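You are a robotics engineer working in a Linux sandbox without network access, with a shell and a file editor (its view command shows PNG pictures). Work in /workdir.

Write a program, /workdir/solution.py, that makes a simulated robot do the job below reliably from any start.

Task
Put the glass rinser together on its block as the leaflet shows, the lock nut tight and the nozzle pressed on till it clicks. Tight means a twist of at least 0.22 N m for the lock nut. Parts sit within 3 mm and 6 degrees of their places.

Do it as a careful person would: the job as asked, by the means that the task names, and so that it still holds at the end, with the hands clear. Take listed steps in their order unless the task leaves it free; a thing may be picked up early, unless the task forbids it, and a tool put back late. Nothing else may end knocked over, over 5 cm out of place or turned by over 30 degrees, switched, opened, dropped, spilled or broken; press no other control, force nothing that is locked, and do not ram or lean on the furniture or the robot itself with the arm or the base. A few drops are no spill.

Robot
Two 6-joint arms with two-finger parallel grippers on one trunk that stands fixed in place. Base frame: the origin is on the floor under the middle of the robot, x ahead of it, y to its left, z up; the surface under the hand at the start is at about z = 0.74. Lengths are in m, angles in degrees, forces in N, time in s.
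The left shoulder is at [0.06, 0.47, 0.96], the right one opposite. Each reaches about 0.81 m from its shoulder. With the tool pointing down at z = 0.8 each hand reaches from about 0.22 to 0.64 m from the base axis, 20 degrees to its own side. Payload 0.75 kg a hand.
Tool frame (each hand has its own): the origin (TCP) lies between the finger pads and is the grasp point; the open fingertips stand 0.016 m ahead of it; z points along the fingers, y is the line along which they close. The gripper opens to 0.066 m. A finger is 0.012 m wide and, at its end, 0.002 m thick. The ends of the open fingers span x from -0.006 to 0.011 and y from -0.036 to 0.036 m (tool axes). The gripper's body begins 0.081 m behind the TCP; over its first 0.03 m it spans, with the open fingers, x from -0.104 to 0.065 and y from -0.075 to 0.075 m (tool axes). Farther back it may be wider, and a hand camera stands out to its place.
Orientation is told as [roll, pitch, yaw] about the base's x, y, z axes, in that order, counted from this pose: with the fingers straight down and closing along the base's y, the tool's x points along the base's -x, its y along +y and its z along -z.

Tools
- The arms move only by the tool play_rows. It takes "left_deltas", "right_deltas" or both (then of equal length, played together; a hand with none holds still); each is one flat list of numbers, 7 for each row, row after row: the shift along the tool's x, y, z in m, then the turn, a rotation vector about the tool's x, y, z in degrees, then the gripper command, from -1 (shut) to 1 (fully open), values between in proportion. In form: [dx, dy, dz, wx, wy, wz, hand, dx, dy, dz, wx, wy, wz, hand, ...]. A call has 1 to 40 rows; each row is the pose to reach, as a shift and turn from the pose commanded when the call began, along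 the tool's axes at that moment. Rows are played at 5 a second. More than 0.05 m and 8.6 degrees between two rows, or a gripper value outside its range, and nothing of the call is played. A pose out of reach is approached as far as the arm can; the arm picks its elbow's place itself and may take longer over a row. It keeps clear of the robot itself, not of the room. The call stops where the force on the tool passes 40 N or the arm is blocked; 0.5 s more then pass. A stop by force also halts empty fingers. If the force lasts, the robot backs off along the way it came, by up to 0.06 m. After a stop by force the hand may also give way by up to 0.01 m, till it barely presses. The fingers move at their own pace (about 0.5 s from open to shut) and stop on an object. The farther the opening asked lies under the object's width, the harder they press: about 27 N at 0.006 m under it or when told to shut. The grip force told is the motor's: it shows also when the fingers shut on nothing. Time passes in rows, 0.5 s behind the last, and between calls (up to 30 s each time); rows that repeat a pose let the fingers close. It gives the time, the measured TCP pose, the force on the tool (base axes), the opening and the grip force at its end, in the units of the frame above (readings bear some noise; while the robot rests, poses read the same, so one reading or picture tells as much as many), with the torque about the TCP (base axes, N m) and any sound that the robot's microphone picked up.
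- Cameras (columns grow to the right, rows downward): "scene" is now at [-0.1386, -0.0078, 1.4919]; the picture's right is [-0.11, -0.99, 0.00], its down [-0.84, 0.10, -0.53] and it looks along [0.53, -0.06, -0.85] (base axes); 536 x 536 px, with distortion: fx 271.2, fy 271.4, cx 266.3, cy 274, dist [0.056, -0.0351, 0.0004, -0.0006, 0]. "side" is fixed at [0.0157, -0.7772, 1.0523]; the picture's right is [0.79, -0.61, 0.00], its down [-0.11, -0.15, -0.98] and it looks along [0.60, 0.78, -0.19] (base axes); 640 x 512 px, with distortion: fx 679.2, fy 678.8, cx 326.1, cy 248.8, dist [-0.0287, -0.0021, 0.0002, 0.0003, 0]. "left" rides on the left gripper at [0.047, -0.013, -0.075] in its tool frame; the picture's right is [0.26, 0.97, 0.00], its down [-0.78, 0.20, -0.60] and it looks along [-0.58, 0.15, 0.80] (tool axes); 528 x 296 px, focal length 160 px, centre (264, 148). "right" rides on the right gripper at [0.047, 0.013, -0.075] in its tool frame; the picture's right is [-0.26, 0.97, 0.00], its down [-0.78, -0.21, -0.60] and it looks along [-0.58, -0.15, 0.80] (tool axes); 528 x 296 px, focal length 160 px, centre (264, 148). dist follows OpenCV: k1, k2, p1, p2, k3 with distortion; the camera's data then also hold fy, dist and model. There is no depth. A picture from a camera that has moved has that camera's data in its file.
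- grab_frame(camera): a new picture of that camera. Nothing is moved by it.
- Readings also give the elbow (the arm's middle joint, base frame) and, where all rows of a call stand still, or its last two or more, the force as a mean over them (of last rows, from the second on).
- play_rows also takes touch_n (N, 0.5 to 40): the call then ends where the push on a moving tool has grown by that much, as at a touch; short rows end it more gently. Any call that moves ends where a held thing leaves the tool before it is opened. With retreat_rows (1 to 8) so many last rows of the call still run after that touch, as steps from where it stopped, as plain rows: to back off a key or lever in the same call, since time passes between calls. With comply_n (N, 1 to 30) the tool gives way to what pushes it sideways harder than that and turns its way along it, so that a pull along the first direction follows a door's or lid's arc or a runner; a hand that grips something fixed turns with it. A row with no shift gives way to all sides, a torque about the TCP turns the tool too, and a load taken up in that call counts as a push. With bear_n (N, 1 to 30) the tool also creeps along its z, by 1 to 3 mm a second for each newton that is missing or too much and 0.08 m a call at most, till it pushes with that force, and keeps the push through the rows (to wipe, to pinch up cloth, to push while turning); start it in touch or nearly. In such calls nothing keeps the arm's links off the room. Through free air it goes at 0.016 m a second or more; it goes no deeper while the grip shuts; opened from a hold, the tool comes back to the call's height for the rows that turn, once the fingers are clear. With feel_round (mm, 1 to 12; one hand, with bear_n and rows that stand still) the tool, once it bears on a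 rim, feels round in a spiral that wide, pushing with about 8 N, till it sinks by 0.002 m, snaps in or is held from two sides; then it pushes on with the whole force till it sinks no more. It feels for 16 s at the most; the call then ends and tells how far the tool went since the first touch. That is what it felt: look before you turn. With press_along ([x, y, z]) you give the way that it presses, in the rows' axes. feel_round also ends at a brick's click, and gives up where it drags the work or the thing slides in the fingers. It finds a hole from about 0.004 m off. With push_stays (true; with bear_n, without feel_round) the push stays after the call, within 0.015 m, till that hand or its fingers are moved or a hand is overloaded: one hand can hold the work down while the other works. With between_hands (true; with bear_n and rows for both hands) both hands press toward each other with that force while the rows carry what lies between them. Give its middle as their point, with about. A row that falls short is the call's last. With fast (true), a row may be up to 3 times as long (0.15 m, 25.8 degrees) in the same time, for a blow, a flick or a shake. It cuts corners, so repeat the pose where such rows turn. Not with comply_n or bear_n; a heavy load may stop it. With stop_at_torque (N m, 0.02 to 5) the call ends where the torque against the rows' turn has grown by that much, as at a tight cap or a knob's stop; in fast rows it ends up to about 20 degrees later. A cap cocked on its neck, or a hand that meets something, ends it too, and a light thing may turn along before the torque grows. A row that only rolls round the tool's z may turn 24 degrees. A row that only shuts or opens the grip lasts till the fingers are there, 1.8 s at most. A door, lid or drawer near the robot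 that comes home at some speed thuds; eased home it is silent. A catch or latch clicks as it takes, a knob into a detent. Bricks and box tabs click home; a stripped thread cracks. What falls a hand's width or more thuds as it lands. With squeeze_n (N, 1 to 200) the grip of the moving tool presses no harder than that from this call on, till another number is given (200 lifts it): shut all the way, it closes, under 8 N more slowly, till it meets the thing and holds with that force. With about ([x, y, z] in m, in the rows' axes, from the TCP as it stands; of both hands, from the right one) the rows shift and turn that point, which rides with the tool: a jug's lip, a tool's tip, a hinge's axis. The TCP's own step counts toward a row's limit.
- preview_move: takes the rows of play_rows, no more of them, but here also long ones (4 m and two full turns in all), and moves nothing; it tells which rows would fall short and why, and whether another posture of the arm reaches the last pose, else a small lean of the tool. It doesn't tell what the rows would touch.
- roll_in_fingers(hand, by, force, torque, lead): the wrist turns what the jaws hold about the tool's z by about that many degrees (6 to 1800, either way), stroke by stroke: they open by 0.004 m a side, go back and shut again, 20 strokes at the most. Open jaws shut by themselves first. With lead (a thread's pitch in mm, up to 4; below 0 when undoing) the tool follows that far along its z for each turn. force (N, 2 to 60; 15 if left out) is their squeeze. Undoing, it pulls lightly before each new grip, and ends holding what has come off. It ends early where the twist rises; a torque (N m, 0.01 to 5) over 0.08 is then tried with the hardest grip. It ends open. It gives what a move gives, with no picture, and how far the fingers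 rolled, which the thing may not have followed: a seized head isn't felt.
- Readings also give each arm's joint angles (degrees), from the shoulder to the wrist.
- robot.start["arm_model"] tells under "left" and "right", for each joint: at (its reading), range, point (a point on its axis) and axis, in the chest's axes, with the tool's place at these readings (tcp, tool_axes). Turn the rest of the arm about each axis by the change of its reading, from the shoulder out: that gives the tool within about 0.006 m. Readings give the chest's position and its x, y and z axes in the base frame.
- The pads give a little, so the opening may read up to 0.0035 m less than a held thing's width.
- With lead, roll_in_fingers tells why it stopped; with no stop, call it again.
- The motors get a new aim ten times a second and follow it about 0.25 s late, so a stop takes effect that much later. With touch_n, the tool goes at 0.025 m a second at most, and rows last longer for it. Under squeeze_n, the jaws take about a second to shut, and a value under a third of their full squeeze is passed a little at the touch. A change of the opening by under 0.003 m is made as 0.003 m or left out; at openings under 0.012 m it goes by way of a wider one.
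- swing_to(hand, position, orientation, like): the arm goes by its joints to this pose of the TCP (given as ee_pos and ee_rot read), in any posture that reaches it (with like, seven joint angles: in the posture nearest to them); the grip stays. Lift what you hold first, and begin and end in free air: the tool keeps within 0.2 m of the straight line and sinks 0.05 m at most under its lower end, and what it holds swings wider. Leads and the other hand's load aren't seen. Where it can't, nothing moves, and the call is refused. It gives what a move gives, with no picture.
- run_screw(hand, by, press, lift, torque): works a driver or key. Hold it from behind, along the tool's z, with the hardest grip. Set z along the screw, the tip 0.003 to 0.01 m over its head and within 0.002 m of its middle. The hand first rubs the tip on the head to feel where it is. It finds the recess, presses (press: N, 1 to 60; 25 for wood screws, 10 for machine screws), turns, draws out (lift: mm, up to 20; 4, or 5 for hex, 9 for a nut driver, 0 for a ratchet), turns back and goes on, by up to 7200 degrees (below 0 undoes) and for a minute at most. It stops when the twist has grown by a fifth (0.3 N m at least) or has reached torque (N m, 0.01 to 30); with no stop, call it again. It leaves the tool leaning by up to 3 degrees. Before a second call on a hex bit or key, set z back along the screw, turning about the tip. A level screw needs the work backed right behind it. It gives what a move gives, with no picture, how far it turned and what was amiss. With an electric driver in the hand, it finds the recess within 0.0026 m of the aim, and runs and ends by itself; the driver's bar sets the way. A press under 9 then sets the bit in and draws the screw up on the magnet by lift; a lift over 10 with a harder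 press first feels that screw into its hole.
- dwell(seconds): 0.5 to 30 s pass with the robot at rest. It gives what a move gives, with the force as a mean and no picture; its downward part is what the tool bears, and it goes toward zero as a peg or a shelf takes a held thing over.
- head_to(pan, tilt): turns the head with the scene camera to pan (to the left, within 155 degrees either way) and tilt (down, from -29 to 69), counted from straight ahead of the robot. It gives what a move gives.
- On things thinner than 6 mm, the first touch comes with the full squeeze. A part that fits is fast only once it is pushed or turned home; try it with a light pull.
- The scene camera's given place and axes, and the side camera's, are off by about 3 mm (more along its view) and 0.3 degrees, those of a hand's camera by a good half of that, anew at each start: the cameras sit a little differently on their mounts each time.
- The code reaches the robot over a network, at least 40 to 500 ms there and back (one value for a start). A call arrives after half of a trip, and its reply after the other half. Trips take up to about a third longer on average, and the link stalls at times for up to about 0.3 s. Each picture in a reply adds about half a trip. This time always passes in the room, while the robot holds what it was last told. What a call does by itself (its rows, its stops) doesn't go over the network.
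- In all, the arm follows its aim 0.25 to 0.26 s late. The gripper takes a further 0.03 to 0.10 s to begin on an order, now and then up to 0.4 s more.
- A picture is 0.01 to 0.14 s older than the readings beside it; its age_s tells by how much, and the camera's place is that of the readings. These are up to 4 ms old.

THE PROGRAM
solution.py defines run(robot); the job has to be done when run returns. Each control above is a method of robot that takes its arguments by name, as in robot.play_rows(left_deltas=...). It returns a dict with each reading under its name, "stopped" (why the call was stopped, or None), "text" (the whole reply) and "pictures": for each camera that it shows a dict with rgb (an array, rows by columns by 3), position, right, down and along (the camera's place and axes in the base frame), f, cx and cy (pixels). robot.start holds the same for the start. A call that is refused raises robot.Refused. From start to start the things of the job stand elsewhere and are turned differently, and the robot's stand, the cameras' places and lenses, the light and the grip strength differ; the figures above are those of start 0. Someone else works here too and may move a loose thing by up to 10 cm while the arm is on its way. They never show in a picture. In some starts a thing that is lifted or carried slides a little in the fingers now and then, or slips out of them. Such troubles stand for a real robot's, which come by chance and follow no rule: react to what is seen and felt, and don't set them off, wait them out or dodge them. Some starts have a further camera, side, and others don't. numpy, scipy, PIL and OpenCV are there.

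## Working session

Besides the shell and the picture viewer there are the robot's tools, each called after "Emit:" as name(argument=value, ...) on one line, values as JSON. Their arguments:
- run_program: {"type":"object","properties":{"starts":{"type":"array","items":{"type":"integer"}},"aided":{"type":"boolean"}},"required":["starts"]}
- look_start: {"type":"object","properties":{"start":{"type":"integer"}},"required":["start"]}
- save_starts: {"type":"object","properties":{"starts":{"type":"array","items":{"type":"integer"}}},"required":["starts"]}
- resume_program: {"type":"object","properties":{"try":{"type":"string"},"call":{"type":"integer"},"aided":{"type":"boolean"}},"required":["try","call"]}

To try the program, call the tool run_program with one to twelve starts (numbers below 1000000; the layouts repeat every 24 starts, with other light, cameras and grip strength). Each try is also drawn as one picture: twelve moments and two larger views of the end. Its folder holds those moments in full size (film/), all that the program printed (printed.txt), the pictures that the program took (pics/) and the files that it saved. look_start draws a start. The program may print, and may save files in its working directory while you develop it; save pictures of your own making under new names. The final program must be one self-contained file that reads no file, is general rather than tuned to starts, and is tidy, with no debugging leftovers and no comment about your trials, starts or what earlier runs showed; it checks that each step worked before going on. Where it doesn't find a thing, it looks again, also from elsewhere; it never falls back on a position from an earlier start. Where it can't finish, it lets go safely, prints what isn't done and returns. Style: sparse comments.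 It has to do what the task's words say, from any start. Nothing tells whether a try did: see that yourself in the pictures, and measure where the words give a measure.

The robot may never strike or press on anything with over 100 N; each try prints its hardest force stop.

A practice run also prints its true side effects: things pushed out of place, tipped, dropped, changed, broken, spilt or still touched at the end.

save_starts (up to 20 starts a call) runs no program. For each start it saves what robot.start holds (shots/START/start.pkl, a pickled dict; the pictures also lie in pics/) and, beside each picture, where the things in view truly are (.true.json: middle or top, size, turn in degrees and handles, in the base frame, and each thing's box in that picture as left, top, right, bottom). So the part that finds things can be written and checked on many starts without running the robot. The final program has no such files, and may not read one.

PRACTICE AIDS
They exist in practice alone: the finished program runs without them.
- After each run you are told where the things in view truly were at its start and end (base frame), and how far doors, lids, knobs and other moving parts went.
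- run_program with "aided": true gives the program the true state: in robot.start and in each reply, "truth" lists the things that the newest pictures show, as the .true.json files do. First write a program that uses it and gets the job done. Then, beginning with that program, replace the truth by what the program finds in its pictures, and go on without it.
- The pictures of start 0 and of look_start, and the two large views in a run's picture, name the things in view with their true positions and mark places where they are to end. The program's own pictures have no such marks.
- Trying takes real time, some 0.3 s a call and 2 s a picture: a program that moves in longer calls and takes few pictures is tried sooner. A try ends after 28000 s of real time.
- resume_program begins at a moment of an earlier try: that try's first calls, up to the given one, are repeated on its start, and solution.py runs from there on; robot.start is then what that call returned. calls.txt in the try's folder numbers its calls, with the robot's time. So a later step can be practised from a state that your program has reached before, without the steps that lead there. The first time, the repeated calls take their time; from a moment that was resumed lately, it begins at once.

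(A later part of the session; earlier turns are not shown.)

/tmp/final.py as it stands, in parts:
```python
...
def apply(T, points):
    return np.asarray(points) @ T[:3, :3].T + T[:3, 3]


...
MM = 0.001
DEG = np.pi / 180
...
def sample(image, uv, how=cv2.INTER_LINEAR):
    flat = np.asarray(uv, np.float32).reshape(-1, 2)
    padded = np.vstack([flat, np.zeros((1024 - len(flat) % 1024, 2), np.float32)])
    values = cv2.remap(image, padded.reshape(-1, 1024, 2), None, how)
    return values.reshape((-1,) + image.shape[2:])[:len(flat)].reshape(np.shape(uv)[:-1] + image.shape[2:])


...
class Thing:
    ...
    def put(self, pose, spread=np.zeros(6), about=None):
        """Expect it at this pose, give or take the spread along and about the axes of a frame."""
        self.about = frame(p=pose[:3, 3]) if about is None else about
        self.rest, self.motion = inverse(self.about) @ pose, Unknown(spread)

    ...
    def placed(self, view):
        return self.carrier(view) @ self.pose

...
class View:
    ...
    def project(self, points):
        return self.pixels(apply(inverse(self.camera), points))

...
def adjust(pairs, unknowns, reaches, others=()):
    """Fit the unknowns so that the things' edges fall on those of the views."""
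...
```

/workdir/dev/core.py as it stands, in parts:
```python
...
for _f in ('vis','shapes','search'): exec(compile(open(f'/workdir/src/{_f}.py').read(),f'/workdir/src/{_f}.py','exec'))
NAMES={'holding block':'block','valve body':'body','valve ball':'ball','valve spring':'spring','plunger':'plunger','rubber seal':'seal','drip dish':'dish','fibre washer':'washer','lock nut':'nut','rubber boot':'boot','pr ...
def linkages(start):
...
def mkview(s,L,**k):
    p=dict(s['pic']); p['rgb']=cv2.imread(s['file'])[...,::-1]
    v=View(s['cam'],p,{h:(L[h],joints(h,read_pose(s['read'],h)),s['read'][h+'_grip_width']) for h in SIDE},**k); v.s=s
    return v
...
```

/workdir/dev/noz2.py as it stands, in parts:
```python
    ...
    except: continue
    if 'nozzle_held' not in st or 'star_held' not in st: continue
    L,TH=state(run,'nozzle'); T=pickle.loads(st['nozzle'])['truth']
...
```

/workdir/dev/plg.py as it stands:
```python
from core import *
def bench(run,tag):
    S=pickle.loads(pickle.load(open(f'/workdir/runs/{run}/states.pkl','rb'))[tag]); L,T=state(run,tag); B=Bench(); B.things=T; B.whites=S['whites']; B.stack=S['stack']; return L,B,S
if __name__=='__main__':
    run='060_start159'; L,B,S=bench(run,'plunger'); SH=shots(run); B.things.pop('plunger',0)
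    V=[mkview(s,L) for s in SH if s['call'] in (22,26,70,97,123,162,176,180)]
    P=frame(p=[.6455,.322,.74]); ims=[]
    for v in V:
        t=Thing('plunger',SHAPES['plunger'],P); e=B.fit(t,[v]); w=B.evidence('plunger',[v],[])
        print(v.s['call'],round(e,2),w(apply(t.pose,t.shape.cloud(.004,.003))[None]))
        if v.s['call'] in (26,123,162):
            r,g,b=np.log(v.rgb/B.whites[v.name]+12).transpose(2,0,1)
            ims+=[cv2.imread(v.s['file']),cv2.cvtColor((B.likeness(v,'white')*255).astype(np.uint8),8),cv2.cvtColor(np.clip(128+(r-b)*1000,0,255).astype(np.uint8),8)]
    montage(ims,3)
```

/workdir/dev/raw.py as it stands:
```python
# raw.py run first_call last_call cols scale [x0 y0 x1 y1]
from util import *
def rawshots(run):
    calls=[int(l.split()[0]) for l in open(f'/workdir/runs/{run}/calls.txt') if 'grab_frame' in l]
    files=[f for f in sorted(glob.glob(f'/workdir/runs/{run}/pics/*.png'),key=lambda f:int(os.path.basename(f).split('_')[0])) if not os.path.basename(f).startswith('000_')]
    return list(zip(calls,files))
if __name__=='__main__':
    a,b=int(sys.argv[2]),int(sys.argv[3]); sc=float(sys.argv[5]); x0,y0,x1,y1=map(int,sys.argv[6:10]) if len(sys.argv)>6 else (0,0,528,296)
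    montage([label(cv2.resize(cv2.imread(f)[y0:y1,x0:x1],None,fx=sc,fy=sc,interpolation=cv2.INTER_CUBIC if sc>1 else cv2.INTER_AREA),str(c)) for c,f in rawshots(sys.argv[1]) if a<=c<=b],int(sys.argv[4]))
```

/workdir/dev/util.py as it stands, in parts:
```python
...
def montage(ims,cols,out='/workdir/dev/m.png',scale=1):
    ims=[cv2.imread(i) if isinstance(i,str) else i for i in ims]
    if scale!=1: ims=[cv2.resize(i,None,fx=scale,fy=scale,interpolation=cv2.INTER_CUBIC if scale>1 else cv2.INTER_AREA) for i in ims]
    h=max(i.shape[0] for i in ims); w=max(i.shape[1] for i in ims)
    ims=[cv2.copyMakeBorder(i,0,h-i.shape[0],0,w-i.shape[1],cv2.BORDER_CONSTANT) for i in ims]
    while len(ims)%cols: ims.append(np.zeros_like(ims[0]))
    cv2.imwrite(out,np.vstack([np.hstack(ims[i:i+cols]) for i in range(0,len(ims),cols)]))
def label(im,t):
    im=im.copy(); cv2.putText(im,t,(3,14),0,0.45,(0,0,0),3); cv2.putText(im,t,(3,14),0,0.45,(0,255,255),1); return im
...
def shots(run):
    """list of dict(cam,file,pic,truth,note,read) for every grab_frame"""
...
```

View /workdir/dev/m.png

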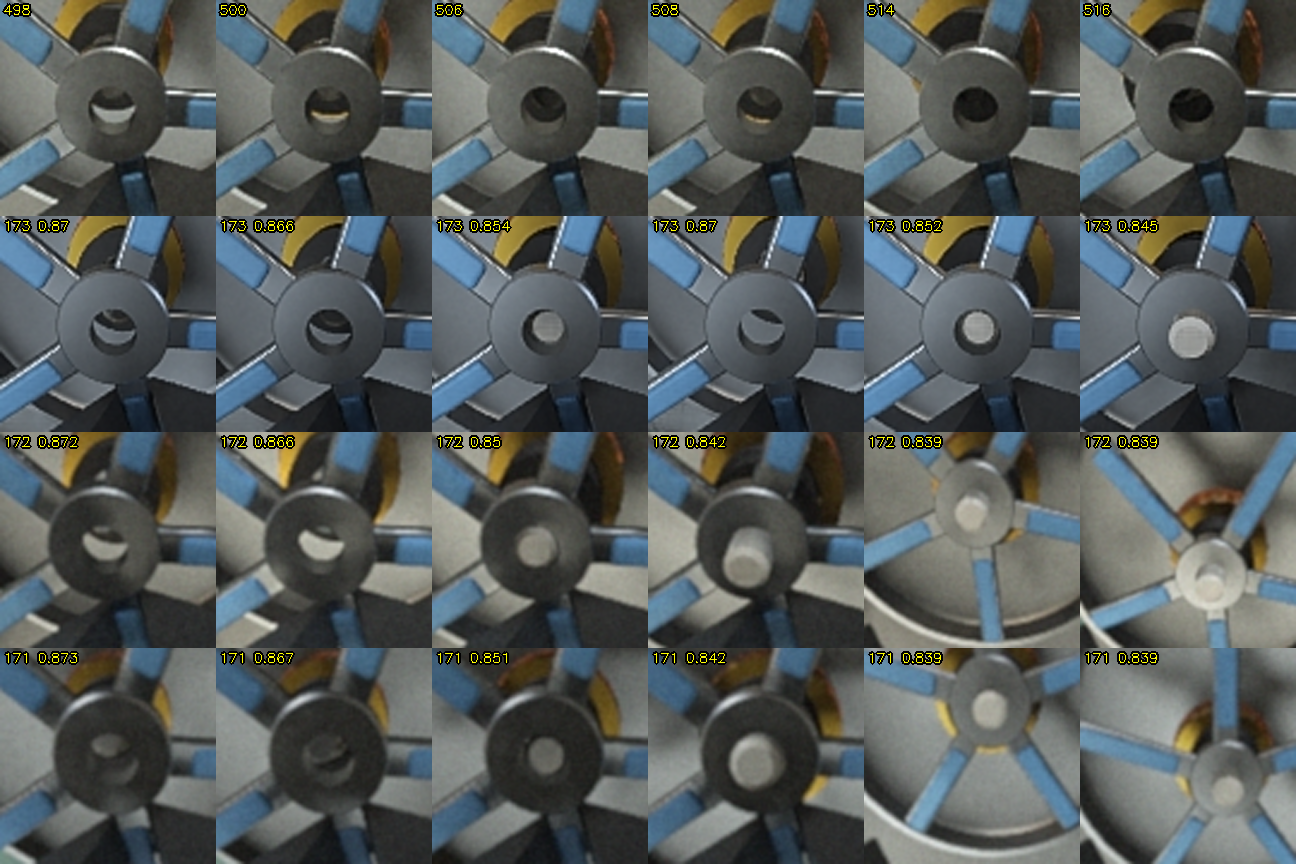

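```bash
cd /workdir/dev; cat > hole.py <<'E'
from plg import *
rows=[]
for d in sorted(glob.glob('/workdir/runs/05[0124]_start*')+glob.glob('/workdir/runs/061_start*')):
    run=os.path.basename(d)
    try: L,B,S=bench(run,'star_held'); SH=[s for s in shots(run) if s['note']['tag']=='star_held']
    except Exception: continue
    t=B['star']; P=t.pose
    for s in SH:
        T=s['truth'].get('press star'); Q=s['truth'].get('plunger')
        if not T or s['read'][s['cam']+'_grip_width']>.012 or T['centre'][2]>.864: continue
        v=mkview(s,L); t.put(P,[MM,MM,MM,DEG,3*DEG,2*DEG]); adjust([(v,t)],[t.motion],(3,2,1.5,1.2),[])
        def lum(r0,r1,z): return np.log(sample(v.rgb,v.project(apply(t.placed(v),[[r*np.cos(a)*MM,r*np.sin(a)*MM,z*MM] for r in (r0,r1) for a in np.arange(12)*np.pi/6]))).mean(1)+6)
        hub=np.median(lum(7,9.5,8)); top=Q['centre'][2]*1e3+27 if Q else 854
        rows.append((round(top-(T['centre'][2]*1e3-4)),run[1:3]+':'+run[9:],np.median(lum(1,2.3,5))-hub,np.median(lum(1,2.3,5))-np.log(np.median(v.rgb.mean(2)[v.clear>0])+6)))
import itertools
for k,g in itertools.groupby(sorted(rows),lambda r:min(r[0],10)):
    g=sorted(g,key=lambda r:r[2]); print(k,len(g),' '.join('%s %.2f/%.2f'%r[1:] for r in g[:5]),'| max %.2f'%g[-1][2],'| scene min %.2f max %.2f'%(min(r[3] for r in g),max(r[3] for r in g)))
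from raw import rawshots
for c,f in rawshots('062_start179'):
    if c in (506,514,516):
        im=cv2.imread(f).astype(np.float32).mean(2); y,x=np.mgrid[:296,:528]; r=np.hypot(x-251.3,y-88.5); r2=np.hypot(x-251.6,y-87.5)
        print(c,np.log(np.median(im[r2<4.5])+6)-np.log(np.median(im[(r>14)&(r<18)])+6))
montage([label(cv2.resize(cv2.imread(f)[10:140,190:320],None,fx=3,fy=3,interpolation=cv2.INTER_CUBIC),str(c)) for c,f in rawshots('062_start179') if c in (481,483,500)],3)
E
python3 hole.py
```

```text
-6 4 61:162 -0.67/-0.87 50:104 -0.22/-0.99 61:169 -0.11/-1.02 54:139 -0.02/-0.97 | max -0.02 | scene min -1.02 max -0.87
-5 2 54:145 -0.19/-1.26 61:169 -0.11/-1.03 | max -0.11 | scene min -1.26 max -1.03
-4 1 51:111 -0.70/-0.97 | max -0.70 | scene min -0.97 max -0.97
0 2 50:106 -1.27/-1.69 50:106 -0.29/-0.73 | max -0.29 | scene min -1.69 max -0.73
3 2 54:139 -0.23/-1.17 51:124 0.08/-0.89 | max 0.08 | scene min -1.17 max -0.89
4 5 54:136 0.01/-0.78 52:143 0.01/-1.00 54:146 0.06/-0.85 61:168 0.28/0.17 61:173 0.29/0.08 | max 0.29 | scene min -1.00 max 0.17
5 9 51:120 0.28/0.15 52:131 0.33/0.13 51:109 0.36/0.20 61:167 0.38/0.31 61:165 0.41/0.31 | max 0.57 | scene min -0.49 max 0.31
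6 17 52:132 0.34/0.28 54:138 0.35/0.15 52:127 0.38/0.12 54:137 0.41/0.24 54:139 0.42/-0.54 | max 0.71 | scene min -0.54 max 0.38
7 9 61:162 0.47/0.27 52:129 0.52/0.26 52:126 0.52/-0.08 50:110 0.56/-0.28 51:125 0.57/0.37 | max 0.85 | scene min -0.32 max 0.47
8 10 54:133 0.43/0.31 50:116 0.58/0.41 51:111 0.59/0.35 52:126 0.62/0.09 51:112 0.64/0.35 | max 1.02 | scene min -0.24 max 0.41
9 5 52:141 0.55/0.38 54:148 0.61/0.20 50:102 0.73/0.08 50:104 0.73/-0.04 54:149 0.93/-0.38 | max 0.93 | scene min -0.38 max 0.38
10 61 54:133 0.10/0.09 52:132 0.36/0.30 61:162 0.42/0.28 52:127 0.42/0.24 54:137 0.44/0.34 | max 1.07 | scene min -0.31 max 0.50
506 -0.78925467
514 -0.99072313
516 -1.1292491
```

View /workdir/dev/m.png

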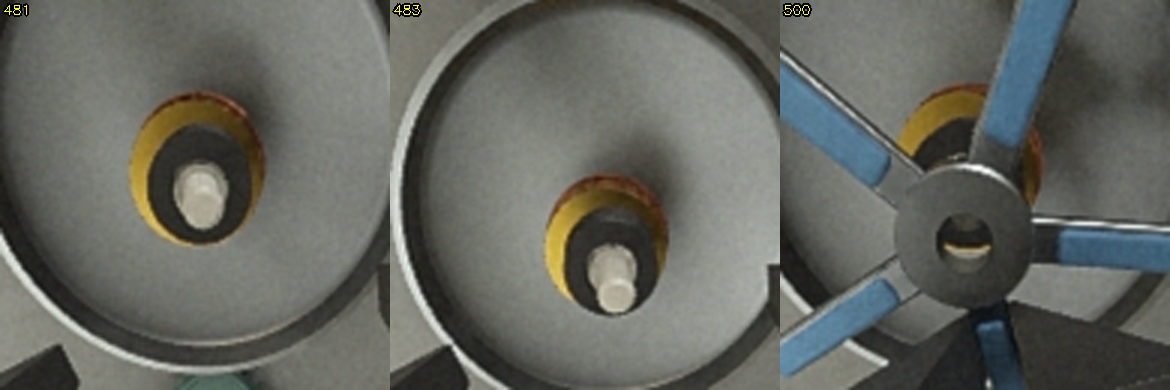

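```bash
cd /workdir/src; wc -l *.py; sed -n 380,700p job.py
```

```text
   146 arm.py
    33 devlog.py
    48 devtail.py
    27 exp1.py
    15 exp10.py
    20 exp11.py
     7 exp12.py
    11 exp13.py
    21 exp14.py
    17 exp15.py
    15 exp16.py
    18 exp17.py
    23 exp18.py
    16 exp19.py
    28 exp2.py
    15 exp20.py
    18 exp21.py
    18 exp22.py
    16 exp23.py
     9 exp24.py
    19 exp25.py
    36 exp26.py
    28 exp3.py
    18 exp4.py
    14 exp5.py
   113 exp6.py
    25 exp7.py
   118 exp8.py
    36 exp9.py
   116 grasp.py
   710 job.py
   108 kin.py
   259 search.py
    59 shapes.py
    26 simplearm.py
   350 vis.py
  2556 total
        """Fit a part from its seat upward, also askew. Gives how well its edges agree where they do so best."""
        part, seat, fits = PARTS[thing.name], thing.pose, []
        askew = (22 if thing.name in ('seal', 'washer') else 4) * DEG
        for tilt in [np.zeros(3)] + [rot_z(k * np.pi / 3)[:, 0] * askew for k in range(6)]:
            for rise in (0, *np.arange(4, part.entry - part.seat + 3, 3)):
                thing.put(shifted(seat, UP * rise * MM) @ frame(rot(tilt)))
                span, leeway = (6 if rise else 2.5) * MM, 3 * DEG + askew / 4 * any(tilt)
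                edges = self.bench.fit(thing, self.stack_views, span, 1.5 * MM, leeway)
                fits.append((edges - 0.08 * (rise > 0), thing.pose))
            edges, pose = max(fits, key=lambda fit: fit[0])
            if edges > 0.6:
                break
        thing.put(pose)
        say('  SEATED?', thing.name, fits[0][0], edges, 'tint', self.bench.tint(thing, self.stack_views), 'high', (pose - seat)[2, 3] / MM, off(thing))  # dev
        return edges

    def seated(self, name):
        """Whether the part is to be seen in its place. If it hangs higher up on the stack, it is noted there."""
        bench, part = self.bench, PARTS[name]
        self.view_stack()
        last_seen = bench[name]
        seat = apply(bench[part.on].pose, UP * (TABLE + part.seat * MM - bench[part.on].pose[2, 3]))
        turn = heading((last_seen if name == 'star' else bench[part.on]).pose)
        thing = bench.things[name] = Thing(name, SHAPES[name], frame(rot_z(turn), seat))
        if name in ('ball', 'spring'):
            seen = fitting = (self.bore_redness() - self.bore) * (1 if name == 'ball' else -1) > 0.12
        else:
            edges = self.fit_on_stack(thing)
            seen, fitting = edges > 0.33 and (name == 'star' or bench.tint(thing, self.stack_views) > 0.35), edges > 0.42
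        if seen and fitting and thing.pose[2, 3] < seat[2] + (5.5 if name == 'star' else 3.5) * MM:
            thing.put(frame(thing.pose[:3, :3] if name == 'star' else rot_z(turn), [*thing.middle[:2], seat[2]]))
            bench.stack.append(name)
        elif not seen:
            bench.things[name] = last_seen
            self.lose(last_seen)
        self.follow_stack()
        if bench.stack[-1] == name and name in ('body', 'ball'):
            self.bore = self.bore_redness()
        return name in bench.stack

    def lose(self, thing):
        """Expect the part on the table, under where it was last."""
        thing.put(frame(p=[*thing.middle[:2], TABLE]))

    def stir(self, at, start, end):
        """Go down in small circles, which works a part off the steps in the shank, the pocket and its own hole."""
        t = np.linspace(0, 1, 31)[1:]
        turns = 6 * np.sin(4 * np.pi * t) * (self.held.name in HEXAGONS)
        circles = np.c_[2 * np.cos(10 * np.pi * t), 2 * np.sin(10 * np.pi * t), turns]
        circles *= np.clip(8 * np.minimum(t, 1 - t), 0, 1)[:, None]
        self.arm.follow([at(start + s * (end - 2.5 - start), *circle) for s, circle in zip(t, circles)], rest=0)

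    def goes_in(self, entry):
        """Lead the held part down from the pose in which it meets the stack. If it catches, come back up."""
        arm, thing = self.arm, self.held
        hold, depths = inverse(thing.pose), PARTS[thing.name].depths
        # Once the boot is on, shaking or bumping the plunger would turn it.
        gently = 'boot' in self.bench.stack

        def at(depth, x=0, y=0, turn=0):
            return entry @ frame(rot_z(turn * DEG), np.array([x, y, -depth]) * MM) @ hold

        arm.settle(at(-4.5 if gently else -2.5), thing.pose[:3, 3], 0.65 * MM, UP * 0.006, tries=8)
        arm.move(at(depths[0]), speed=0.02)
        for start, end in zip(depths, depths[1:]):
            if not gently:
                self.stir(at, start, end)
            arm.move(at(end), speed=0.015 if gently else 0.008)
            self.check_hold()
            short = (arm.pose @ thing.pose - entry)[2, 3] / MM + end
            say('  down', end, 'short', short, arm.miss(PAD) / MM, arm.reply[arm.hand + '_contact_force'], tr(thing.name), tr(PARTS[thing.name].on))  # dev
            allowed = (4.6 if thing.name == 'nozzle' else 2.3) + 0.2 * end + 0.4 * self.tries
            if short > allowed or gently and tipped(thing.pose, hold):
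                say('CAUGHT', thing.name)  # dev
                arm.move(at(-7), speed=0.03)
                self.check_hold()
                return False
        return True

    def insert(self):
        arm, thing, bench = self.arm, self.held, self.bench
        base, entry = bench[PARTS[thing.name].on], TABLE + PARTS[thing.name].entry * MM

        def on_axis(z):
            return apply(base.pose, UP * (z - base.pose[2, 3]))

        def at(z):
            return frame(turn, on_axis(z)) @ inverse(thing.pose)

        def awkward():
            return tipped(thing.pose, hold) and (strain(arm, at(entry)) == np.inf or not self.well_held)

        # With its flats in line with the nut's, the boot would be pressed into the nut; crosswise it stays on top.
        yaws = np.arange(0, 360, 10) * DEG
        if thing.name == 'boot':
            yaws = heading(bench['nut'].pose) + np.arange(0.5, 10) * FLAT
        if thing.name == 'body':
            yaws = heading(base.pose) + (np.arange(0, 360, 60) + (0, 8, -8, 20, -20)[self.tries % 5]) * DEG
        turn, hold = setting(arm, thing.pose, on_axis(entry), yaws)[0], inverse(thing.pose)
        top = max(entry, base.pose[2, 3] + base.shape.height)
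        self.travel(self.lifted(at(top), bench.ceiling(base.middle, base.middle) + 0.012))
        self.check_hold()
        if awkward():
            raise Mishap(f'the {thing.name} has turned in the fingers')
        arm.move(at(top + 0.01), speed=0.06)
        self.check_hold()
        if top > entry + 5 * MM:
            arm.settle(at(top + 2.5 * MM), thing.pose[:3, 3], MM, UP * 0.006)
        self.trial(frame(turn, on_axis(entry)))  # dev
        for x, y in NUDGES:
            if self.goes_in(frame(turn, on_axis(entry) + rot_z(self.tries) @ [x * MM, y * MM, 0])):
                return
            if awkward():
                break
        raise Mishap(f'the {thing.name} catches on the {base.name}')

    def set_down(self):
        """Lower the boot till it rests on the nut. If it were dropped, it could cock in the nut's bore."""
        arm = self.arm
        for _ in range(3):
            high = (arm.pose @ self.held.pose)[2, 3] - TABLE - PARTS['boot'].seat * MM
            say('  set down', high / MM)  # dev
            if high > 0:
                arm.move(shifted(arm.target, -UP * min(high + 0.5 * MM, 4 * MM)), speed=0.008)
        self.look(); say('  rests', arm.miss(PAD) / MM, tr('boot'))  # dev

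    def mount(self, name):
        if self.held:
            self.set_aside()
        if name in self.bench.stack:
            return
        if self.block_lost and name == 'body':
            self.fetch_block()
        self.use(PARTS[name].hand)
        if name != 'nozzle' and self.tries and self.over_stack(name, 0.07) and self.seated(name):
            return
        self.use(self.hand_for(name, PARTS[name].hand))
        if self.tries or not self.stack_views:
            self.view_stack()
            self.follow_stack()
        self.pick(name)
        if not self.well_held:
            raise Mishap(f'the {name} has to be taken anew')
        self.keep(name + '_held')  # dev
        self.insert()
        if name == 'nozzle':
            return self.click()
        if name == 'boot':
            self.set_down()
        self.let_go()
        if not self.seated(name):
            raise Mishap(f'the {name} is not in its place')

    # ------------------------------------------------------------ nut and nozzle
    def straddle(self, p, roll, opening, within):
        """Bring the fingertips down on both sides of p, with the wrist at this roll."""
        arm = self.arm
        arm.opening = opening
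        arm.roll(roll - arm.goal[5], 110 * DEG)
        arm.settle(tool_pose(p + UP * TIP[2], bearing(arm.hand, p) - roll), TIP * UP, within, UP * 0.008)

    def grip_nut(self, roll):
        arm, nut = self.arm, self.bench['nut']
        arm.grip(0.058)
        arm.roll(roll - arm.goal[5], 110 * DEG)
        self.bench.fit(nut, [self.look()], 4 * MM, 0.3 * MM)
        say('  nut', off(nut))  # dev
        p = nut.pose[:3, 3]
        self.straddle(np.r_[p[:2], max(p[2], TABLE + NUT_SEAT) + 2.5 * MM], roll, 0.058, 0.8 * MM)
        arm.grip(0, squeeze_n=200)
        if not 0.033 < arm.width < 0.0385:
            raise Mishap('the nut is not in the fingers')

    def over_nut(self):
        p = self.bench['nut'].pose[:3, 3]
        self.travel(tool_pose(p + UP * (TIP[2] + 8 * MM), bearing(self.arm.hand, p)))

    def screw(self):
        self.use('left')
        arm, nut, idle = self.arm, self.bench['nut'], []
        self.over_nut()
        for _ in range(10):
            self.grip_nut(-150 * DEG)
            arm.roll(300 * DEG, 45 * DEG, stop_at_torque=0.15)
            stiff = arm.reply['stopped'] or arm.twist > np.median(idle or [0.2]) + 0.15
            say('  stroke', arm.q[5] / DEG, arm.twist, arm.width / MM, arm.reply['stopped'])  # dev
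            idle += [] if stiff else [arm.twist]
            sunk = min(PITCH * (arm.q[5] / DEG + 150) / 360, nut.pose[2, 3] - TABLE - NUT_SEAT)
            nut.put(shifted(nut.pose, -UP * sunk))
            if stiff:
                self.recover()
                self.over_nut()
                if self.tighten(np.median(idle or [0.1])):
                    self.let_go()
                    nut.put(shifted(nut.pose, UP * (TABLE + NUT_SEAT - nut.pose[2, 3])))
                    self.stack_views = []
                    return
        raise Mishap('the nut does not get tight')

    def tighten(self, idle):
        """Turn in small steps, bearing down so that the block does not turn along. Gives whether the nut is tight."""
        arm, twists, tight = self.arm, [0], False
        self.grip_nut(-110 * DEG)
        arm.press(5, 10, 15)
        while not tight and len(twists) < (35 if max(twists) > 0.15 else 20):
            arm.roll((1.5 if max(twists) > 0.12 else 4) * DEG, 10 * DEG)
            twists.append(arm.twist - idle)
            tight = min(twists[-3:]) > 1.4 * TIGHT or sum(twists[-8:]) / 8 > 1.25 * TIGHT
        self.look(); say('  twists', np.array(twists) * 100, 'idle', idle, tr('nut'), tr('body'), tr('block'))  # dev
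        self.nut_twist = np.mean(twists[-3:])
        arm.roll(-DEG, 10 * DEG)
        arm.press(10, 0, -3)
        return tight

    def feel_flats(self, thing, give):
        """Find the flats of a ten-sided ring that gives so many mm for each N, and turn the fingers square to them."""
        arm, opening, headings, widths = self.arm, self.arm.opening, [], []
        arm.relax()
        for step in (-2.5, 1, 1, 1, 1, 1):
            arm.roll(step * FLAT / 6, 30 * DEG)
            arm.grip(0, squeeze_n=7)
            if abs(arm.width / MM + 2 - PARTS[thing.name].width) > 5:
                raise Mishap(f'the {thing.name} is not in the fingers')
            headings.append(np.arctan2(arm.pose[1, 1], arm.pose[0, 1]))
            widths.append(arm.width / MM + give * arm.reply[arm.hand + '_finger_force'])
            arm.grip(opening)
        wave = np.mean((np.mean(widths) - widths) * np.exp(2j * np.pi * np.array(headings) / FLAT))
        flats = np.angle(wave) * FLAT / (2 * np.pi)
        self.look(); say('  flats', thing.name, np.array(widths), abs(wave), 'err', wrap(flats / DEG - TRUTH.get(thing.name, {'yaw': 0})['yaw'] + 18, 36), arm.miss(TIP) / MM)  # dev
        thing.put(frame(rot_z(flats), thing.pose[:3, 3]))
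        arm.roll((headings[-1] - flats) % FLAT - FLAT, 30 * DEG)

    def feel_nut(self):
        self.use('left')
        self.over_nut()
        self.straddle(self.bench['nut'].pose[:3, 3] + UP * 4.5 * MM, 0, 0.05, MM)
        self.feel_flats(self.bench['nut'], 0.05)
        self.let_go()

    def click(self):
        """The plunger gives way to a slow push, so push briskly."""
        arm, nozzle = self.arm, self.held
        seat, hold = self.axis + UP * PARTS['nozzle'].seat * MM, inverse(nozzle.pose)
        home = shifted(arm.target, seat - apply(arm.target, nozzle.pose[:3, 3]))
        self.keep('click')  # dev
        arm.move(shifted(home, UP * 4 * MM), speed=0.015)
        for force in (12.5, 15):
            try:
                arm.follow([home], -UP * (force + 2 * self.tries))
                say('  press', force, arm.miss(PAD) / MM, arm.reply[arm.hand + '_contact_force'], tr('nozzle'), tr('plunger'), tr('boot'))  # dev
                arm.move(shifted(home, UP * min(arm.pose[2, 3] - home[2, 3] + 2 * MM, 4 * MM)), speed=0.01)
            finally:
                if arm.snapped:
                    self.bench.stack.append('nozzle')
                    self.let_go()
            if arm.snapped:
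                return
            self.check_hold()
            if tipped(nozzle.pose, hold):
                break
        raise Mishap('the nozzle does not click')

    def check_rinser(self):
        self.view_stack()
        self.follow_stack()
        for name in ('star', 'nozzle'):
            thing = self.bench[name]
            thing.put(frame(rot_z(heading(thing.pose)), self.axis + UP * PARTS[name].seat * MM))
            edges = self.bench.fit(thing, self.stack_views, 5 * MM, MM, 4 * DEG)
            say('  check', name, edges, off(thing))  # dev
            if edges < 0.38:
                raise Mishap(f'the {name} is not in its place')

    # ------------------------------------------------------------ the whole
    def recover(self):
        """Get clear after a mishap, with the part if it is still held."""
        thing = self.held
        if self.holding:
            self.rise()
        else:
            self.let_go()
            if thing:
                self.lose(thing)
        self.arm.swing(shifted(self.arm.target, UP * 0.008))

    def attempt(self, step, *arguments):
        for self.tries in range(7):
            try:
                if self.tries:
                    self.recover()
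                return step(*arguments)
            except (Mishap, self.robot.Refused) as mishap:
                reason = str(mishap)
                say('MISHAP', reason)  # dev
        raise Stuck(reason)

    def steps(self):
        yield 'find the parts', self.survey
        yield 'bring the block within reach', self.fetch_block
        for name in PARTS:
            yield f'fit the {name}', self.mount, name
            if name == 'nut':
                yield 'tighten the nut', self.screw
                yield 'feel the flats of the nut', self.feel_nut
        yield 'put the block back', self.return_block
        yield 'check the rinser', self.check_rinser

    def leave(self):
        if self.held:
            self.set_aside()
        self.let_go()
        self.park()


def run(robot):
    job = Job(robot)
    todo = list(job.steps())
    todo = job.resume(todo)  # dev
    try:
        while todo:
            job.keep(todo[0][0])  # dev
```

```bash
cd /workdir/src; sed -n 1,380p job.py
```

```text
# ---------------------------------------------------------------- the job
# Where a hand looks from its tray's middle (forward, outward), from how far, with what turn and lean.
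TRAY_LOOKS = [(-0.14, 0.13, 0.2, 0, 0), (-0.04, 0.15, 0.18, -35, 0), (-0.04, 0.04, 0.22, -10, 15),
              (0, 0, 0.17, 20, 0), (-0.1, -0.02, 0.17, 45, 0)]
# Close looks at a part: turn, lean, and how far aside from the arm's own bearing the hand leans.
CLOSE_LOOKS = [(0, 25, -40), (0, 25, 40), (0, 0, 0)]
SEARCH_SPOTS = [np.array([x, y, TABLE]) for x in (0.3, 0.42, 0.53, 0.64) for y in np.arange(-0.5, 0.51, 0.2)]
# Where a part is tried while it catches, in mm.
NUDGES = [(0, 0), (0, 1.8), (1.8, 0), (-1.8, 0), (0, -1.8)]
NUT_SEAT, PITCH, TIGHT, FLAT = 67 * MM, 2 * MM, 0.22, 36 * DEG


class Stuck(Exception):
    """The job cannot go on."""


class Job:
    def __init__(self, robot):
        self.robot, self.bench = robot, Bench()
        self.arms = {hand: Arm(robot, hand) for hand in SIDE}
        self.arm, self.held, self.stack_views = self.arms['left'], None, []
        self.hold, self.home, self.block_lost = None, None, False
        self.bore, self.nut_twist, self.tries = 0.0, 0.0, 0

    # ------------------------------------------------------------ moving and looking
    def look(self, camera=None):
        camera = camera or self.arm.hand
        picture = self.robot.grab_frame(camera=camera)['pictures'][camera]
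        return View(camera, picture, {hand: (arm.linkage, arm.q, arm.width) for hand, arm in self.arms.items()})

    def lifted(self, T, height):
        """The pose raised till the hand and its load are over that height, and drawn back into reach."""
        points = gripper(self.arm.opening) + ([apply(self.held.pose, self.held.shape.skin)] if self.held else [])
        T = shifted(T, UP * max(height - apply(T, np.vstack(points))[:, 2].min(), 0))
        while stretch(self.arm.hand, T) > REACH + 6 * MM:
            T = shifted(T, 2 * MM * unit(shoulder(self.arm.hand) - T[:3, 3] + HAND * T[:3, 2]) * [1, 1, 0])
        return T

    def rise(self):
        T = self.arm.target
        self.arm.move(self.lifted(T, self.bench.ceiling(T[:3, 3], T[:3, 3]) + 0.012), speed=0.06)

    def travel(self, goal):
        arm = self.arm
        height = self.bench.ceiling(arm.target[:3, 3], goal[:3, 3]) + 0.02
        up, over = self.lifted(arm.target, height), self.lifted(goal, height)
        first, last = arm.linkage.readings(up), arm.linkage.readings(over)
        t = np.linspace(0, 1, int(max(np.linalg.norm((over - up)[:3, 3]) / 0.027, abs(last - first).max() / 5 / DEG)) + 3)
        way = [frame(arm.linkage.tool(first + s * (last - first))[:3, :3], (up + s * (over - up))[:3, 3])
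               for s in (3 * t ** 2 - 2 * t ** 3)[1:]]
        arm.follow(eased(arm.target, up, 0.15) + [self.lifted(T, height) for T in way] + eased(over, goal, 0.1))

    def look_at(self, p, distance, turn=0, lean=0, aside=0):
        hand = self.arm.hand
        T = facing(hand, p, distance, turn * DEG * SIDE[hand], lean * DEG, bearing(hand, p) + aside * DEG)
        self.travel(self.lifted(T, self.bench.ceiling(p, T[:3, 3]) + 0.02))
        return self.look()

    def rest_pose(self, hand):
        return tool_pose([0.33, 0.47 * SIDE[hand], 0.93], 0)

    def park(self):
        self.travel(self.rest_pose(self.arm.hand))

    def use(self, hand):
        if hand != self.arm.hand:
            self.park()
            self.arm, self.stack_views = self.arms[hand], []

    def nearer_hand(self, p):
        return 'left' if p[1] > 0 else 'right'

    def survey(self):
        bench, views = self.bench, []
        for hand, arm in self.arms.items():
            arm.swing(self.rest_pose(hand))
        self.robot.head_to(pan=(0, 12, -12)[self.tries % 3], tilt=52 - 2 * self.tries)
        if not bench.lay_out(self.look('scene')):
            raise Mishap('the trays and the block were not found')
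        for hand in ('right', 'left'):
            self.use(hand)
            tray = bench[hand + ' tray'].pose[:3, 3]
            views += [self.look_at(tray + [x, y * SIDE[hand], 0], far, turn + 7 * self.tries, lean)
                      for x, y, far, turn, lean in TRAY_LOOKS]
            views += [self.look_at(bench['block'].middle, 0.15, -25, 10), self.look_at(STATION, 0.13, 50)]
            bench.hue(views[-1], 'teal')
        quality = bench.calibrate(views)
        say('calibrated', np.array(quality) * 100, *[np.degrees(a.linkage.offsets.value) for a in self.arms.values()])  # dev
        if min(quality) < 0.72 - 0.03 * self.tries:
            for arm in self.arms.values():
                arm.linkage = Linkage(arm.hand, arm.linkage.told_mount)
            raise Mishap('the hand cameras do not agree with the arms')
        for name in COLOURS:
            if name in PARTS:
                hand = PARTS[name].hand
                side = SIDE[hand] * (BENCH[:, 1] - bench['block'].middle[1]) > -0.07
                bench.find(name, [view for view in views if view.name == hand], side, 0.4)
                report(bench, name)  # dev
        marks = [t for t in bench if t.name not in ('leaflet', 'spring', 'nozzle', 'plunger', 'star')]
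        for mark in marks:
            mark.put(mark.pose, [4 * MM, 4 * MM, 0, 0, 0, 2 * DEG])
        unknowns = [u for arm in self.arms.values() for u in (arm.linkage.offsets, arm.linkage.foot_error)]
        adjust(list(product(views, marks)), unknowns + [mark.motion for mark in marks], (2, 1.5, 1.2), bench)
        self.home = bench['block'].pose[:3, 3]

    def recheck(self, views, but):
        """Keep up with loose parts that have been moved."""
        bench = self.bench
        for name in COLOURS:
            if name != but and name not in bench.stack and name in bench.things:
                shown = [view for view in views if Sighting(view, bench[name], bench).share > 0.7]
                place = bench[name].middle
                if shown and near(place, 0.15, bench[but].middle) and bench.fit(bench[name], shown) < least_edges(name):
                    bench.find(name, views, near(place, 0.13), 0.5)
                    say('  moved?', name); report(bench, name)  # dev

    def inspect(self, name):
        """Look from close by whether a part is where it was last seen. If it shows elsewhere, it is noted there."""
        place = self.bench[name].middle
        far = 0.08 + 1.3 * SHAPES[name].radius
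        views = [self.look_at(place, far, turn + 10 * self.tries, lean, aside) for turn, lean, aside in CLOSE_LOOKS]
        found = self.bench.find(name, views, near(place, 0.025), min(0.42, least_edges(name) + 0.1))
        report(self.bench, name)  # dev
        if found:
            self.recheck(views, name)
        else:
            self.bench.find(name, views, near(place, 0.15), 0.42)
        return found

    def search(self, name, spot, turn):
        self.use(self.nearer_hand(spot))
        views = [self.look_at(spot, 0.17, turn + aside + 10 * self.tries) for aside in (-30, 30)]
        self.bench.find(name, views, near(spot, 0.22), 0.5)
        say('  search', spot * 1e3); report(self.bench, name)  # dev

    def hand_for(self, name, usual):
        if name not in self.bench.things or near(shoulder(usual), 0.62, self.bench[name].middle):
            return usual
        return self.nearer_hand(self.bench[name].middle)

    def approach(self, name, hand):
        """Find a loose thing with the hand that is to take it. If it is not where it was, search the table for it."""
        place = self.bench[name if name in self.bench.things else hand + ' tray'].middle
        for turn, spot in product((0, -20), sorted(SEARCH_SPOTS, key=lambda spot: np.linalg.norm(spot - place))):
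            for _ in range(3):
                if name in self.bench.things:
                    self.use(self.hand_for(name, hand))
                    if self.inspect(name):
                        return
            self.search(name, spot, turn)
        raise Stuck(f'the {name} is nowhere to be seen')

    # ------------------------------------------------------------ the block
    def fetch_block(self):
        """Spread the fingers in the block's pocket, and draw it to where both hands reach straight down on it."""
        for _ in range(4):
            self.approach('block', self.nearer_hand(self.home))
            arm, start = self.arm, self.bench['block'].pose[:3, 3]
            if near(STATION, 0.014, start):
                return
            corner = np.array([STATION[0], start[1], TABLE])
            way = np.vstack([np.linspace(start, corner, 20), np.linspace(corner, STATION, 10)])
            loose = [t for t in self.bench if t.name in PARTS and near(t.middle, t.shape.radius + 0.067, way).any()]
            if loose:
                self.pick(loose[0].name)
                self.set_aside()
                continue
            inside = facing(arm.hand, start + UP * 0.038, 8 * MM) @ frame(p=[-3 * MM, 0, 0])
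            self.travel(shifted(inside, UP * 0.025))
            edges = self.bench.fit(self.bench['block'], [self.look()], 3 * MM, 0)
            say('  over block', edges, off(self.bench['block']))  # dev
            if edges < least_edges('block'):
                continue
            arm.grip(0.008)
            arm.move(inside, speed=0.04)
            arm.grip(0.022, squeeze_n=200)
            # The more the fingers lean, the more they tend to ride up out of the pocket.
            down = -UP * (2 + 14 * np.sin(slant(inside)))
            say('  spread', slant(inside) / DEG, arm.width / MM, arm.reply[arm.hand + '_finger_force'], arm.miss(TIP) / MM)  # dev
            arm.move(shifted(inside, corner - start), shifted(inside, STATION - start), speed=0.08, pushes=down)
            say('  drawn', arm.width / MM, arm.reply[arm.hand + '_finger_force'], arm.miss(TIP) / MM)  # dev
            arm.move(shifted(arm.target, -arm.miss(TIP) * [1, 1, 0]), speed=0.04, pushes=down)
            arm.move(arm.pose, speed=0.04)
            arm.grip(0)
            self.rise()
            arm.opening = OPEN
            self.bench['block'].put(shifted(self.bench['block'].pose, STATION - start))
        raise Mishap('the block does not come along')

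    def shove(self, end):
        """Push the block by its side, between the open fingers, and see where it has got to."""
        start = self.axis
        way = unit(end - start)
        poses = [facing(self.arm.hand, p + UP * 0.016, TIP[2], lean=23 * DEG, yaw=np.arctan2(way[1], way[0]))
                 for p in (start - 0.068 * way, start - 0.055 * way, end - 0.038 * way, end - 0.09 * way)]
        self.travel(poses[0])
        self.arm.move(*poses[1:], speed=0.04)
        self.shift_stack(end - start)
        self.view_stack()
        self.follow_stack()
        say('  shoved', end * 1e3, off(self.bench['dish']), tr('block'))  # dev

    def return_block(self):
        corner = np.array([self.axis[0], self.home[1], TABLE])
        if near(STATION, 0.03, self.axis) and not near(corner, 0.012, self.axis):
            self.use('right' if corner[1] > self.axis[1] else 'left')
            self.shove(corner)
        if not near(self.home, 0.03, self.axis):
            self.use(self.nearer_hand(self.home))
            self.shove(self.home)
        if not near(self.home, 0.04, self.axis):
            raise Mishap('the block is not back in its place')

    # ------------------------------------------------------------ carrying
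    def pick(self, name):
        part, bench = PARTS[name], self.bench
        if not (self.over_stack(name, 0.02) and bench[name].pose[2, 3] > TABLE + 0.02):
            self.approach(name, part.hand)
        arm, thing = self.arm, bench[name]
        if name == 'spring' and not upright(thing.pose) and thing.pose[:2, 2] @ (thing.middle - shoulder(arm.hand))[:2] > 0:
            thing.put(thing.pose @ frame(rot_y(np.pi), UP * thing.shape.height))
        hold, arm.opening = best_hold(arm, thing, bench, (1.5 - 0.5 * (self.tries % 4)) * MM)
        self.travel(shifted(thing.pose @ hold, UP * 0.025))
        edges = bench.fit(thing, [self.look()], 2 * MM, rise=0)
        say('  over', name, edges, off(thing))  # dev
        if edges < least_edges(name):
            raise Mishap(f'the {name} has been moved')
        goal = thing.pose @ hold
        arm.settle(goal, TIP, MM, UP * 0.008, tries=6)
        if name == 'boot' and upright(thing.pose):
            self.feel_flats(thing, 0.3)
            goal, hold = arm.target, inverse(thing.pose) @ arm.target
        bench.fit(thing, [self.look()], 2 * MM, rise=0)
        say('  at', name, off(thing))  # dev
        arm.grip(0, squeeze_n=part.squeeze)
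        say('  grip', arm.width / MM, arm.reply[arm.hand + '_finger_force'])  # dev
        if not 0.75 * part.width - 1.5 < arm.width / MM < part.width + 2.5:
            raise Mishap(f'the {name} is not in the fingers')
        missed = apply(inverse(arm.pose), apply(thing.pose @ hold, PAD)) - PAD
        thing.put(shifted(inverse(hold), missed * [1, 0, 1]))
        thing.hand, self.held, arm.snapped = arm.hand, thing, False
        arm.move(shifted(goal, UP * 0.025), speed=0.05)
        self.hold = thing.pose
        self.check_hold(1.5 * MM)
        self.hold = thing.pose

    @property
    def holding(self):
        return self.held and self.arm.opening == 0 and self.arm.width / MM > 0.6 * PARTS[self.held.name].width - 1

    @property
    def well_held(self):
        return fit_to_mount(self.arm, self.held.name, inverse(self.held.pose), 6)

    def fit_hold(self, view, aside, slide, pivot):
        """Fit the held part to the view, allowing it to have moved by about this much between the pads."""
        thing, down, dish = self.held, -self.arm.pose[2], self.held.name == 'dish'
        turns = {'ball': (0, 0, 0), 'dish': (4, 3, 0), 'star': (1, 2 * pivot, 2)}.get(thing.name, (1, pivot, 0))
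        aside += 2.5 * MM * dish
        pads = frame(rot_y(np.arctan2(down[0], down[2])), PAD)
        thing.put(self.hold, [aside, (1.2 if dish else 0.4) * MM, slide, *np.radians(turns)], pads)
        moves = grid((2 * aside, 0.6 * MM), 0, (2 * slide, MM),
                     (8 * DEG * dish, 0.7 * DEG), (2 * turns[1] * DEG, 2 * DEG), 0)
        thing.motion.value = moves[sweep(thing, [view], moves, self.bench).argmax()]
        adjust([(view, thing)], [thing.motion], (3, 2, 1.5, 1.2), self.bench)
        edges = agreement(thing, [view], self.bench)
        say('  in hand', thing.motion.value * np.r_[[1e3] * 3, [57.3] * 3], edges, off(thing, view))  # dev
        return edges, thing.pose

    def check_hold(self, aside=0.5 * MM):
        """See how the part lies in the fingers."""
        view = self.look()
        if not self.holding:
            raise Mishap(f'the {self.held.name} has slipped out')
        edges, pose = self.fit_hold(view, aside, MM, 1.5 if COLOURS[self.held.name] == 'steel' else 3)
        # The spring's coils show edges that would suit any pose.
        if edges < {'spring': 0, 'nozzle': 0.42}.get(self.held.name, 0.5):
            better, moved = self.fit_hold(view, MM, 5 * MM, 13)
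            if better > edges + 0.17:
                self.hold = pose = moved
        self.held.put(pose)

    def let_go(self):
        arm, thing = self.arm, self.held
        if thing:
            thing.hand, self.held = None, None
            thing.put(arm.pose @ thing.pose)
        if arm.opening == 0:
            arm.grip(np.clip(arm.width + 0.01, 0.014, OPEN))
        self.rise()
        arm.opening = OPEN

    def set_aside(self):
        """Put the part down on the free table: upright if the hold allows it, else with its top toward the arm."""
        arm, thing = self.arm, self.held
        others = self.bench.obstacles(thing)
        spot = max((np.array([0.34, y * SIDE[arm.hand], TABLE]) for y in (0.17, 0.21, 0.25, 0.29, 0.33)),
                   key=lambda p: min(np.linalg.norm((others - p)[:, :2], axis=1).min(), 0.06))
        tilt = 0 if slant(inverse(thing.pose)) < 40 * DEG or thing.name not in LYING else LYING[thing.name] * DEG
        poses = [frame(rot_z(bearing(arm.hand, spot)) @ rot_y(-tilt) @ rot_z(yaw), spot) @ inverse(thing.pose)
                 for yaw in np.arange(0, 360, 5) * DEG]
        T = min(poses, key=lambda T: strain(arm, T) + slant(T) / DEG)
        lowest = apply(T, np.vstack(gripper(arm.width) + [apply(thing.pose, thing.shape.skin)]))[:, 2].min()
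        T = shifted(T, UP * (TABLE + MM - lowest))
        self.travel(shifted(T, UP * 0.01))
        arm.move(T, speed=0.03)
        self.let_go()

    # ------------------------------------------------------------ the stack
    @property
    def axis(self):
        """Where the stack stands on the table."""
        name = [name for name in ('block', 'body', 'dish') if name in self.bench.stack][-1]
        return np.r_[self.bench[name].pose[:2, 3], TABLE]

    def over_stack(self, name, within):
        return name in self.bench.things and near(self.axis, within, self.bench[name].middle)

    def view_stack(self):
        """Look down on the stack from two places."""
        height = max(self.bench.ceiling(self.axis, self.axis), TABLE + 0.07) + 0.02
        T = self.lifted(facing(self.arm.hand, self.axis, 0), height)
        self.stack_views = []
        for ahead in (0.038, 0):
            self.travel(self.lifted(T @ frame(p=[-ahead, 0, 0]), 0))
            self.stack_views.append(self.look())

    def shift_stack(self, by):
        for name in self.bench.stack:
            self.bench[name].put(shifted(self.bench[name].pose, by))

    def shown(self, thing):
        return max(Sighting(view, thing, self.bench).share for view in self.stack_views)

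    def follow_block(self):
        """Move the whole stack to where its widest part is seen."""
        widest = self.bench['dish' if 'dish' in self.bench.stack else 'block']
        if self.shown(widest) > 0.3:
            pose = widest.pose
            for span in (28 * MM, 4 * MM):
                edges = self.bench.fit(widest, self.stack_views, span, 0)
            place = widest.pose[:3, 3]
            widest.put(pose)
            say('  widest', edges, (place - pose[:3, 3]) / MM)  # dev
            out_of_reach = self.bench.stack == ['block'] and not near(STATION, 0.02, place)
            self.block_lost = out_of_reach or edges < least_edges(widest.name)
            if self.block_lost:
                raise Mishap('the block has been moved')
            self.shift_stack(place - pose[:3, 3])

    def follow_stack(self):
        """Bring the places of the mounted parts up to date."""
        bench = self.bench
        self.follow_block()
        for thing in [bench[name] for name in bench.stack if name not in ('ball', 'spring')]:
            if self.shown(thing) > 0.15:
                pose = thing.pose
                if thing.name == 'star':
                    bench.turn(thing, self.stack_views, 72)
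                edges = bench.fit(thing, self.stack_views, 3 * MM, 0, 3 * DEG * (thing.name in ('plunger', 'star')))
                thing.put(thing.pose if edges > 0.35 else pose)
                say('  stack', thing.name, edges, off(thing))  # dev
        if bench.stack == ['block']:
            bench.turn(bench['block'], self.stack_views)
        if 'star' in bench.stack:
            # The star hides the plunger, but shows how it leans.
            pivot = self.axis + UP * 0.068
            lean = unit(bench['star'].middle - pivot)
            bench['plunger'].put(frame(rot(np.cross(UP, lean)), pivot - 8 * MM * lean))

    def bore_redness(self):
        mouth = apply(self.bench['body'].pose, grid((3 * MM, MM), (3 * MM, MM), 0) + UP * 0.049)
        red, green, _ = np.mean([np.log(sample(view.rgb, view.project(mouth)) / self.bench.whites[view.name] + 6)
                                 for view in self.stack_views], (0, 1))
        say('  bore', float(red - green), 'before', float(self.bore))  # dev
        return red - green

    def fit_on_stack(self, thing):
        """Fit a part from its seat upward, also askew. Gives how well its edges agree where they do so best."""
```

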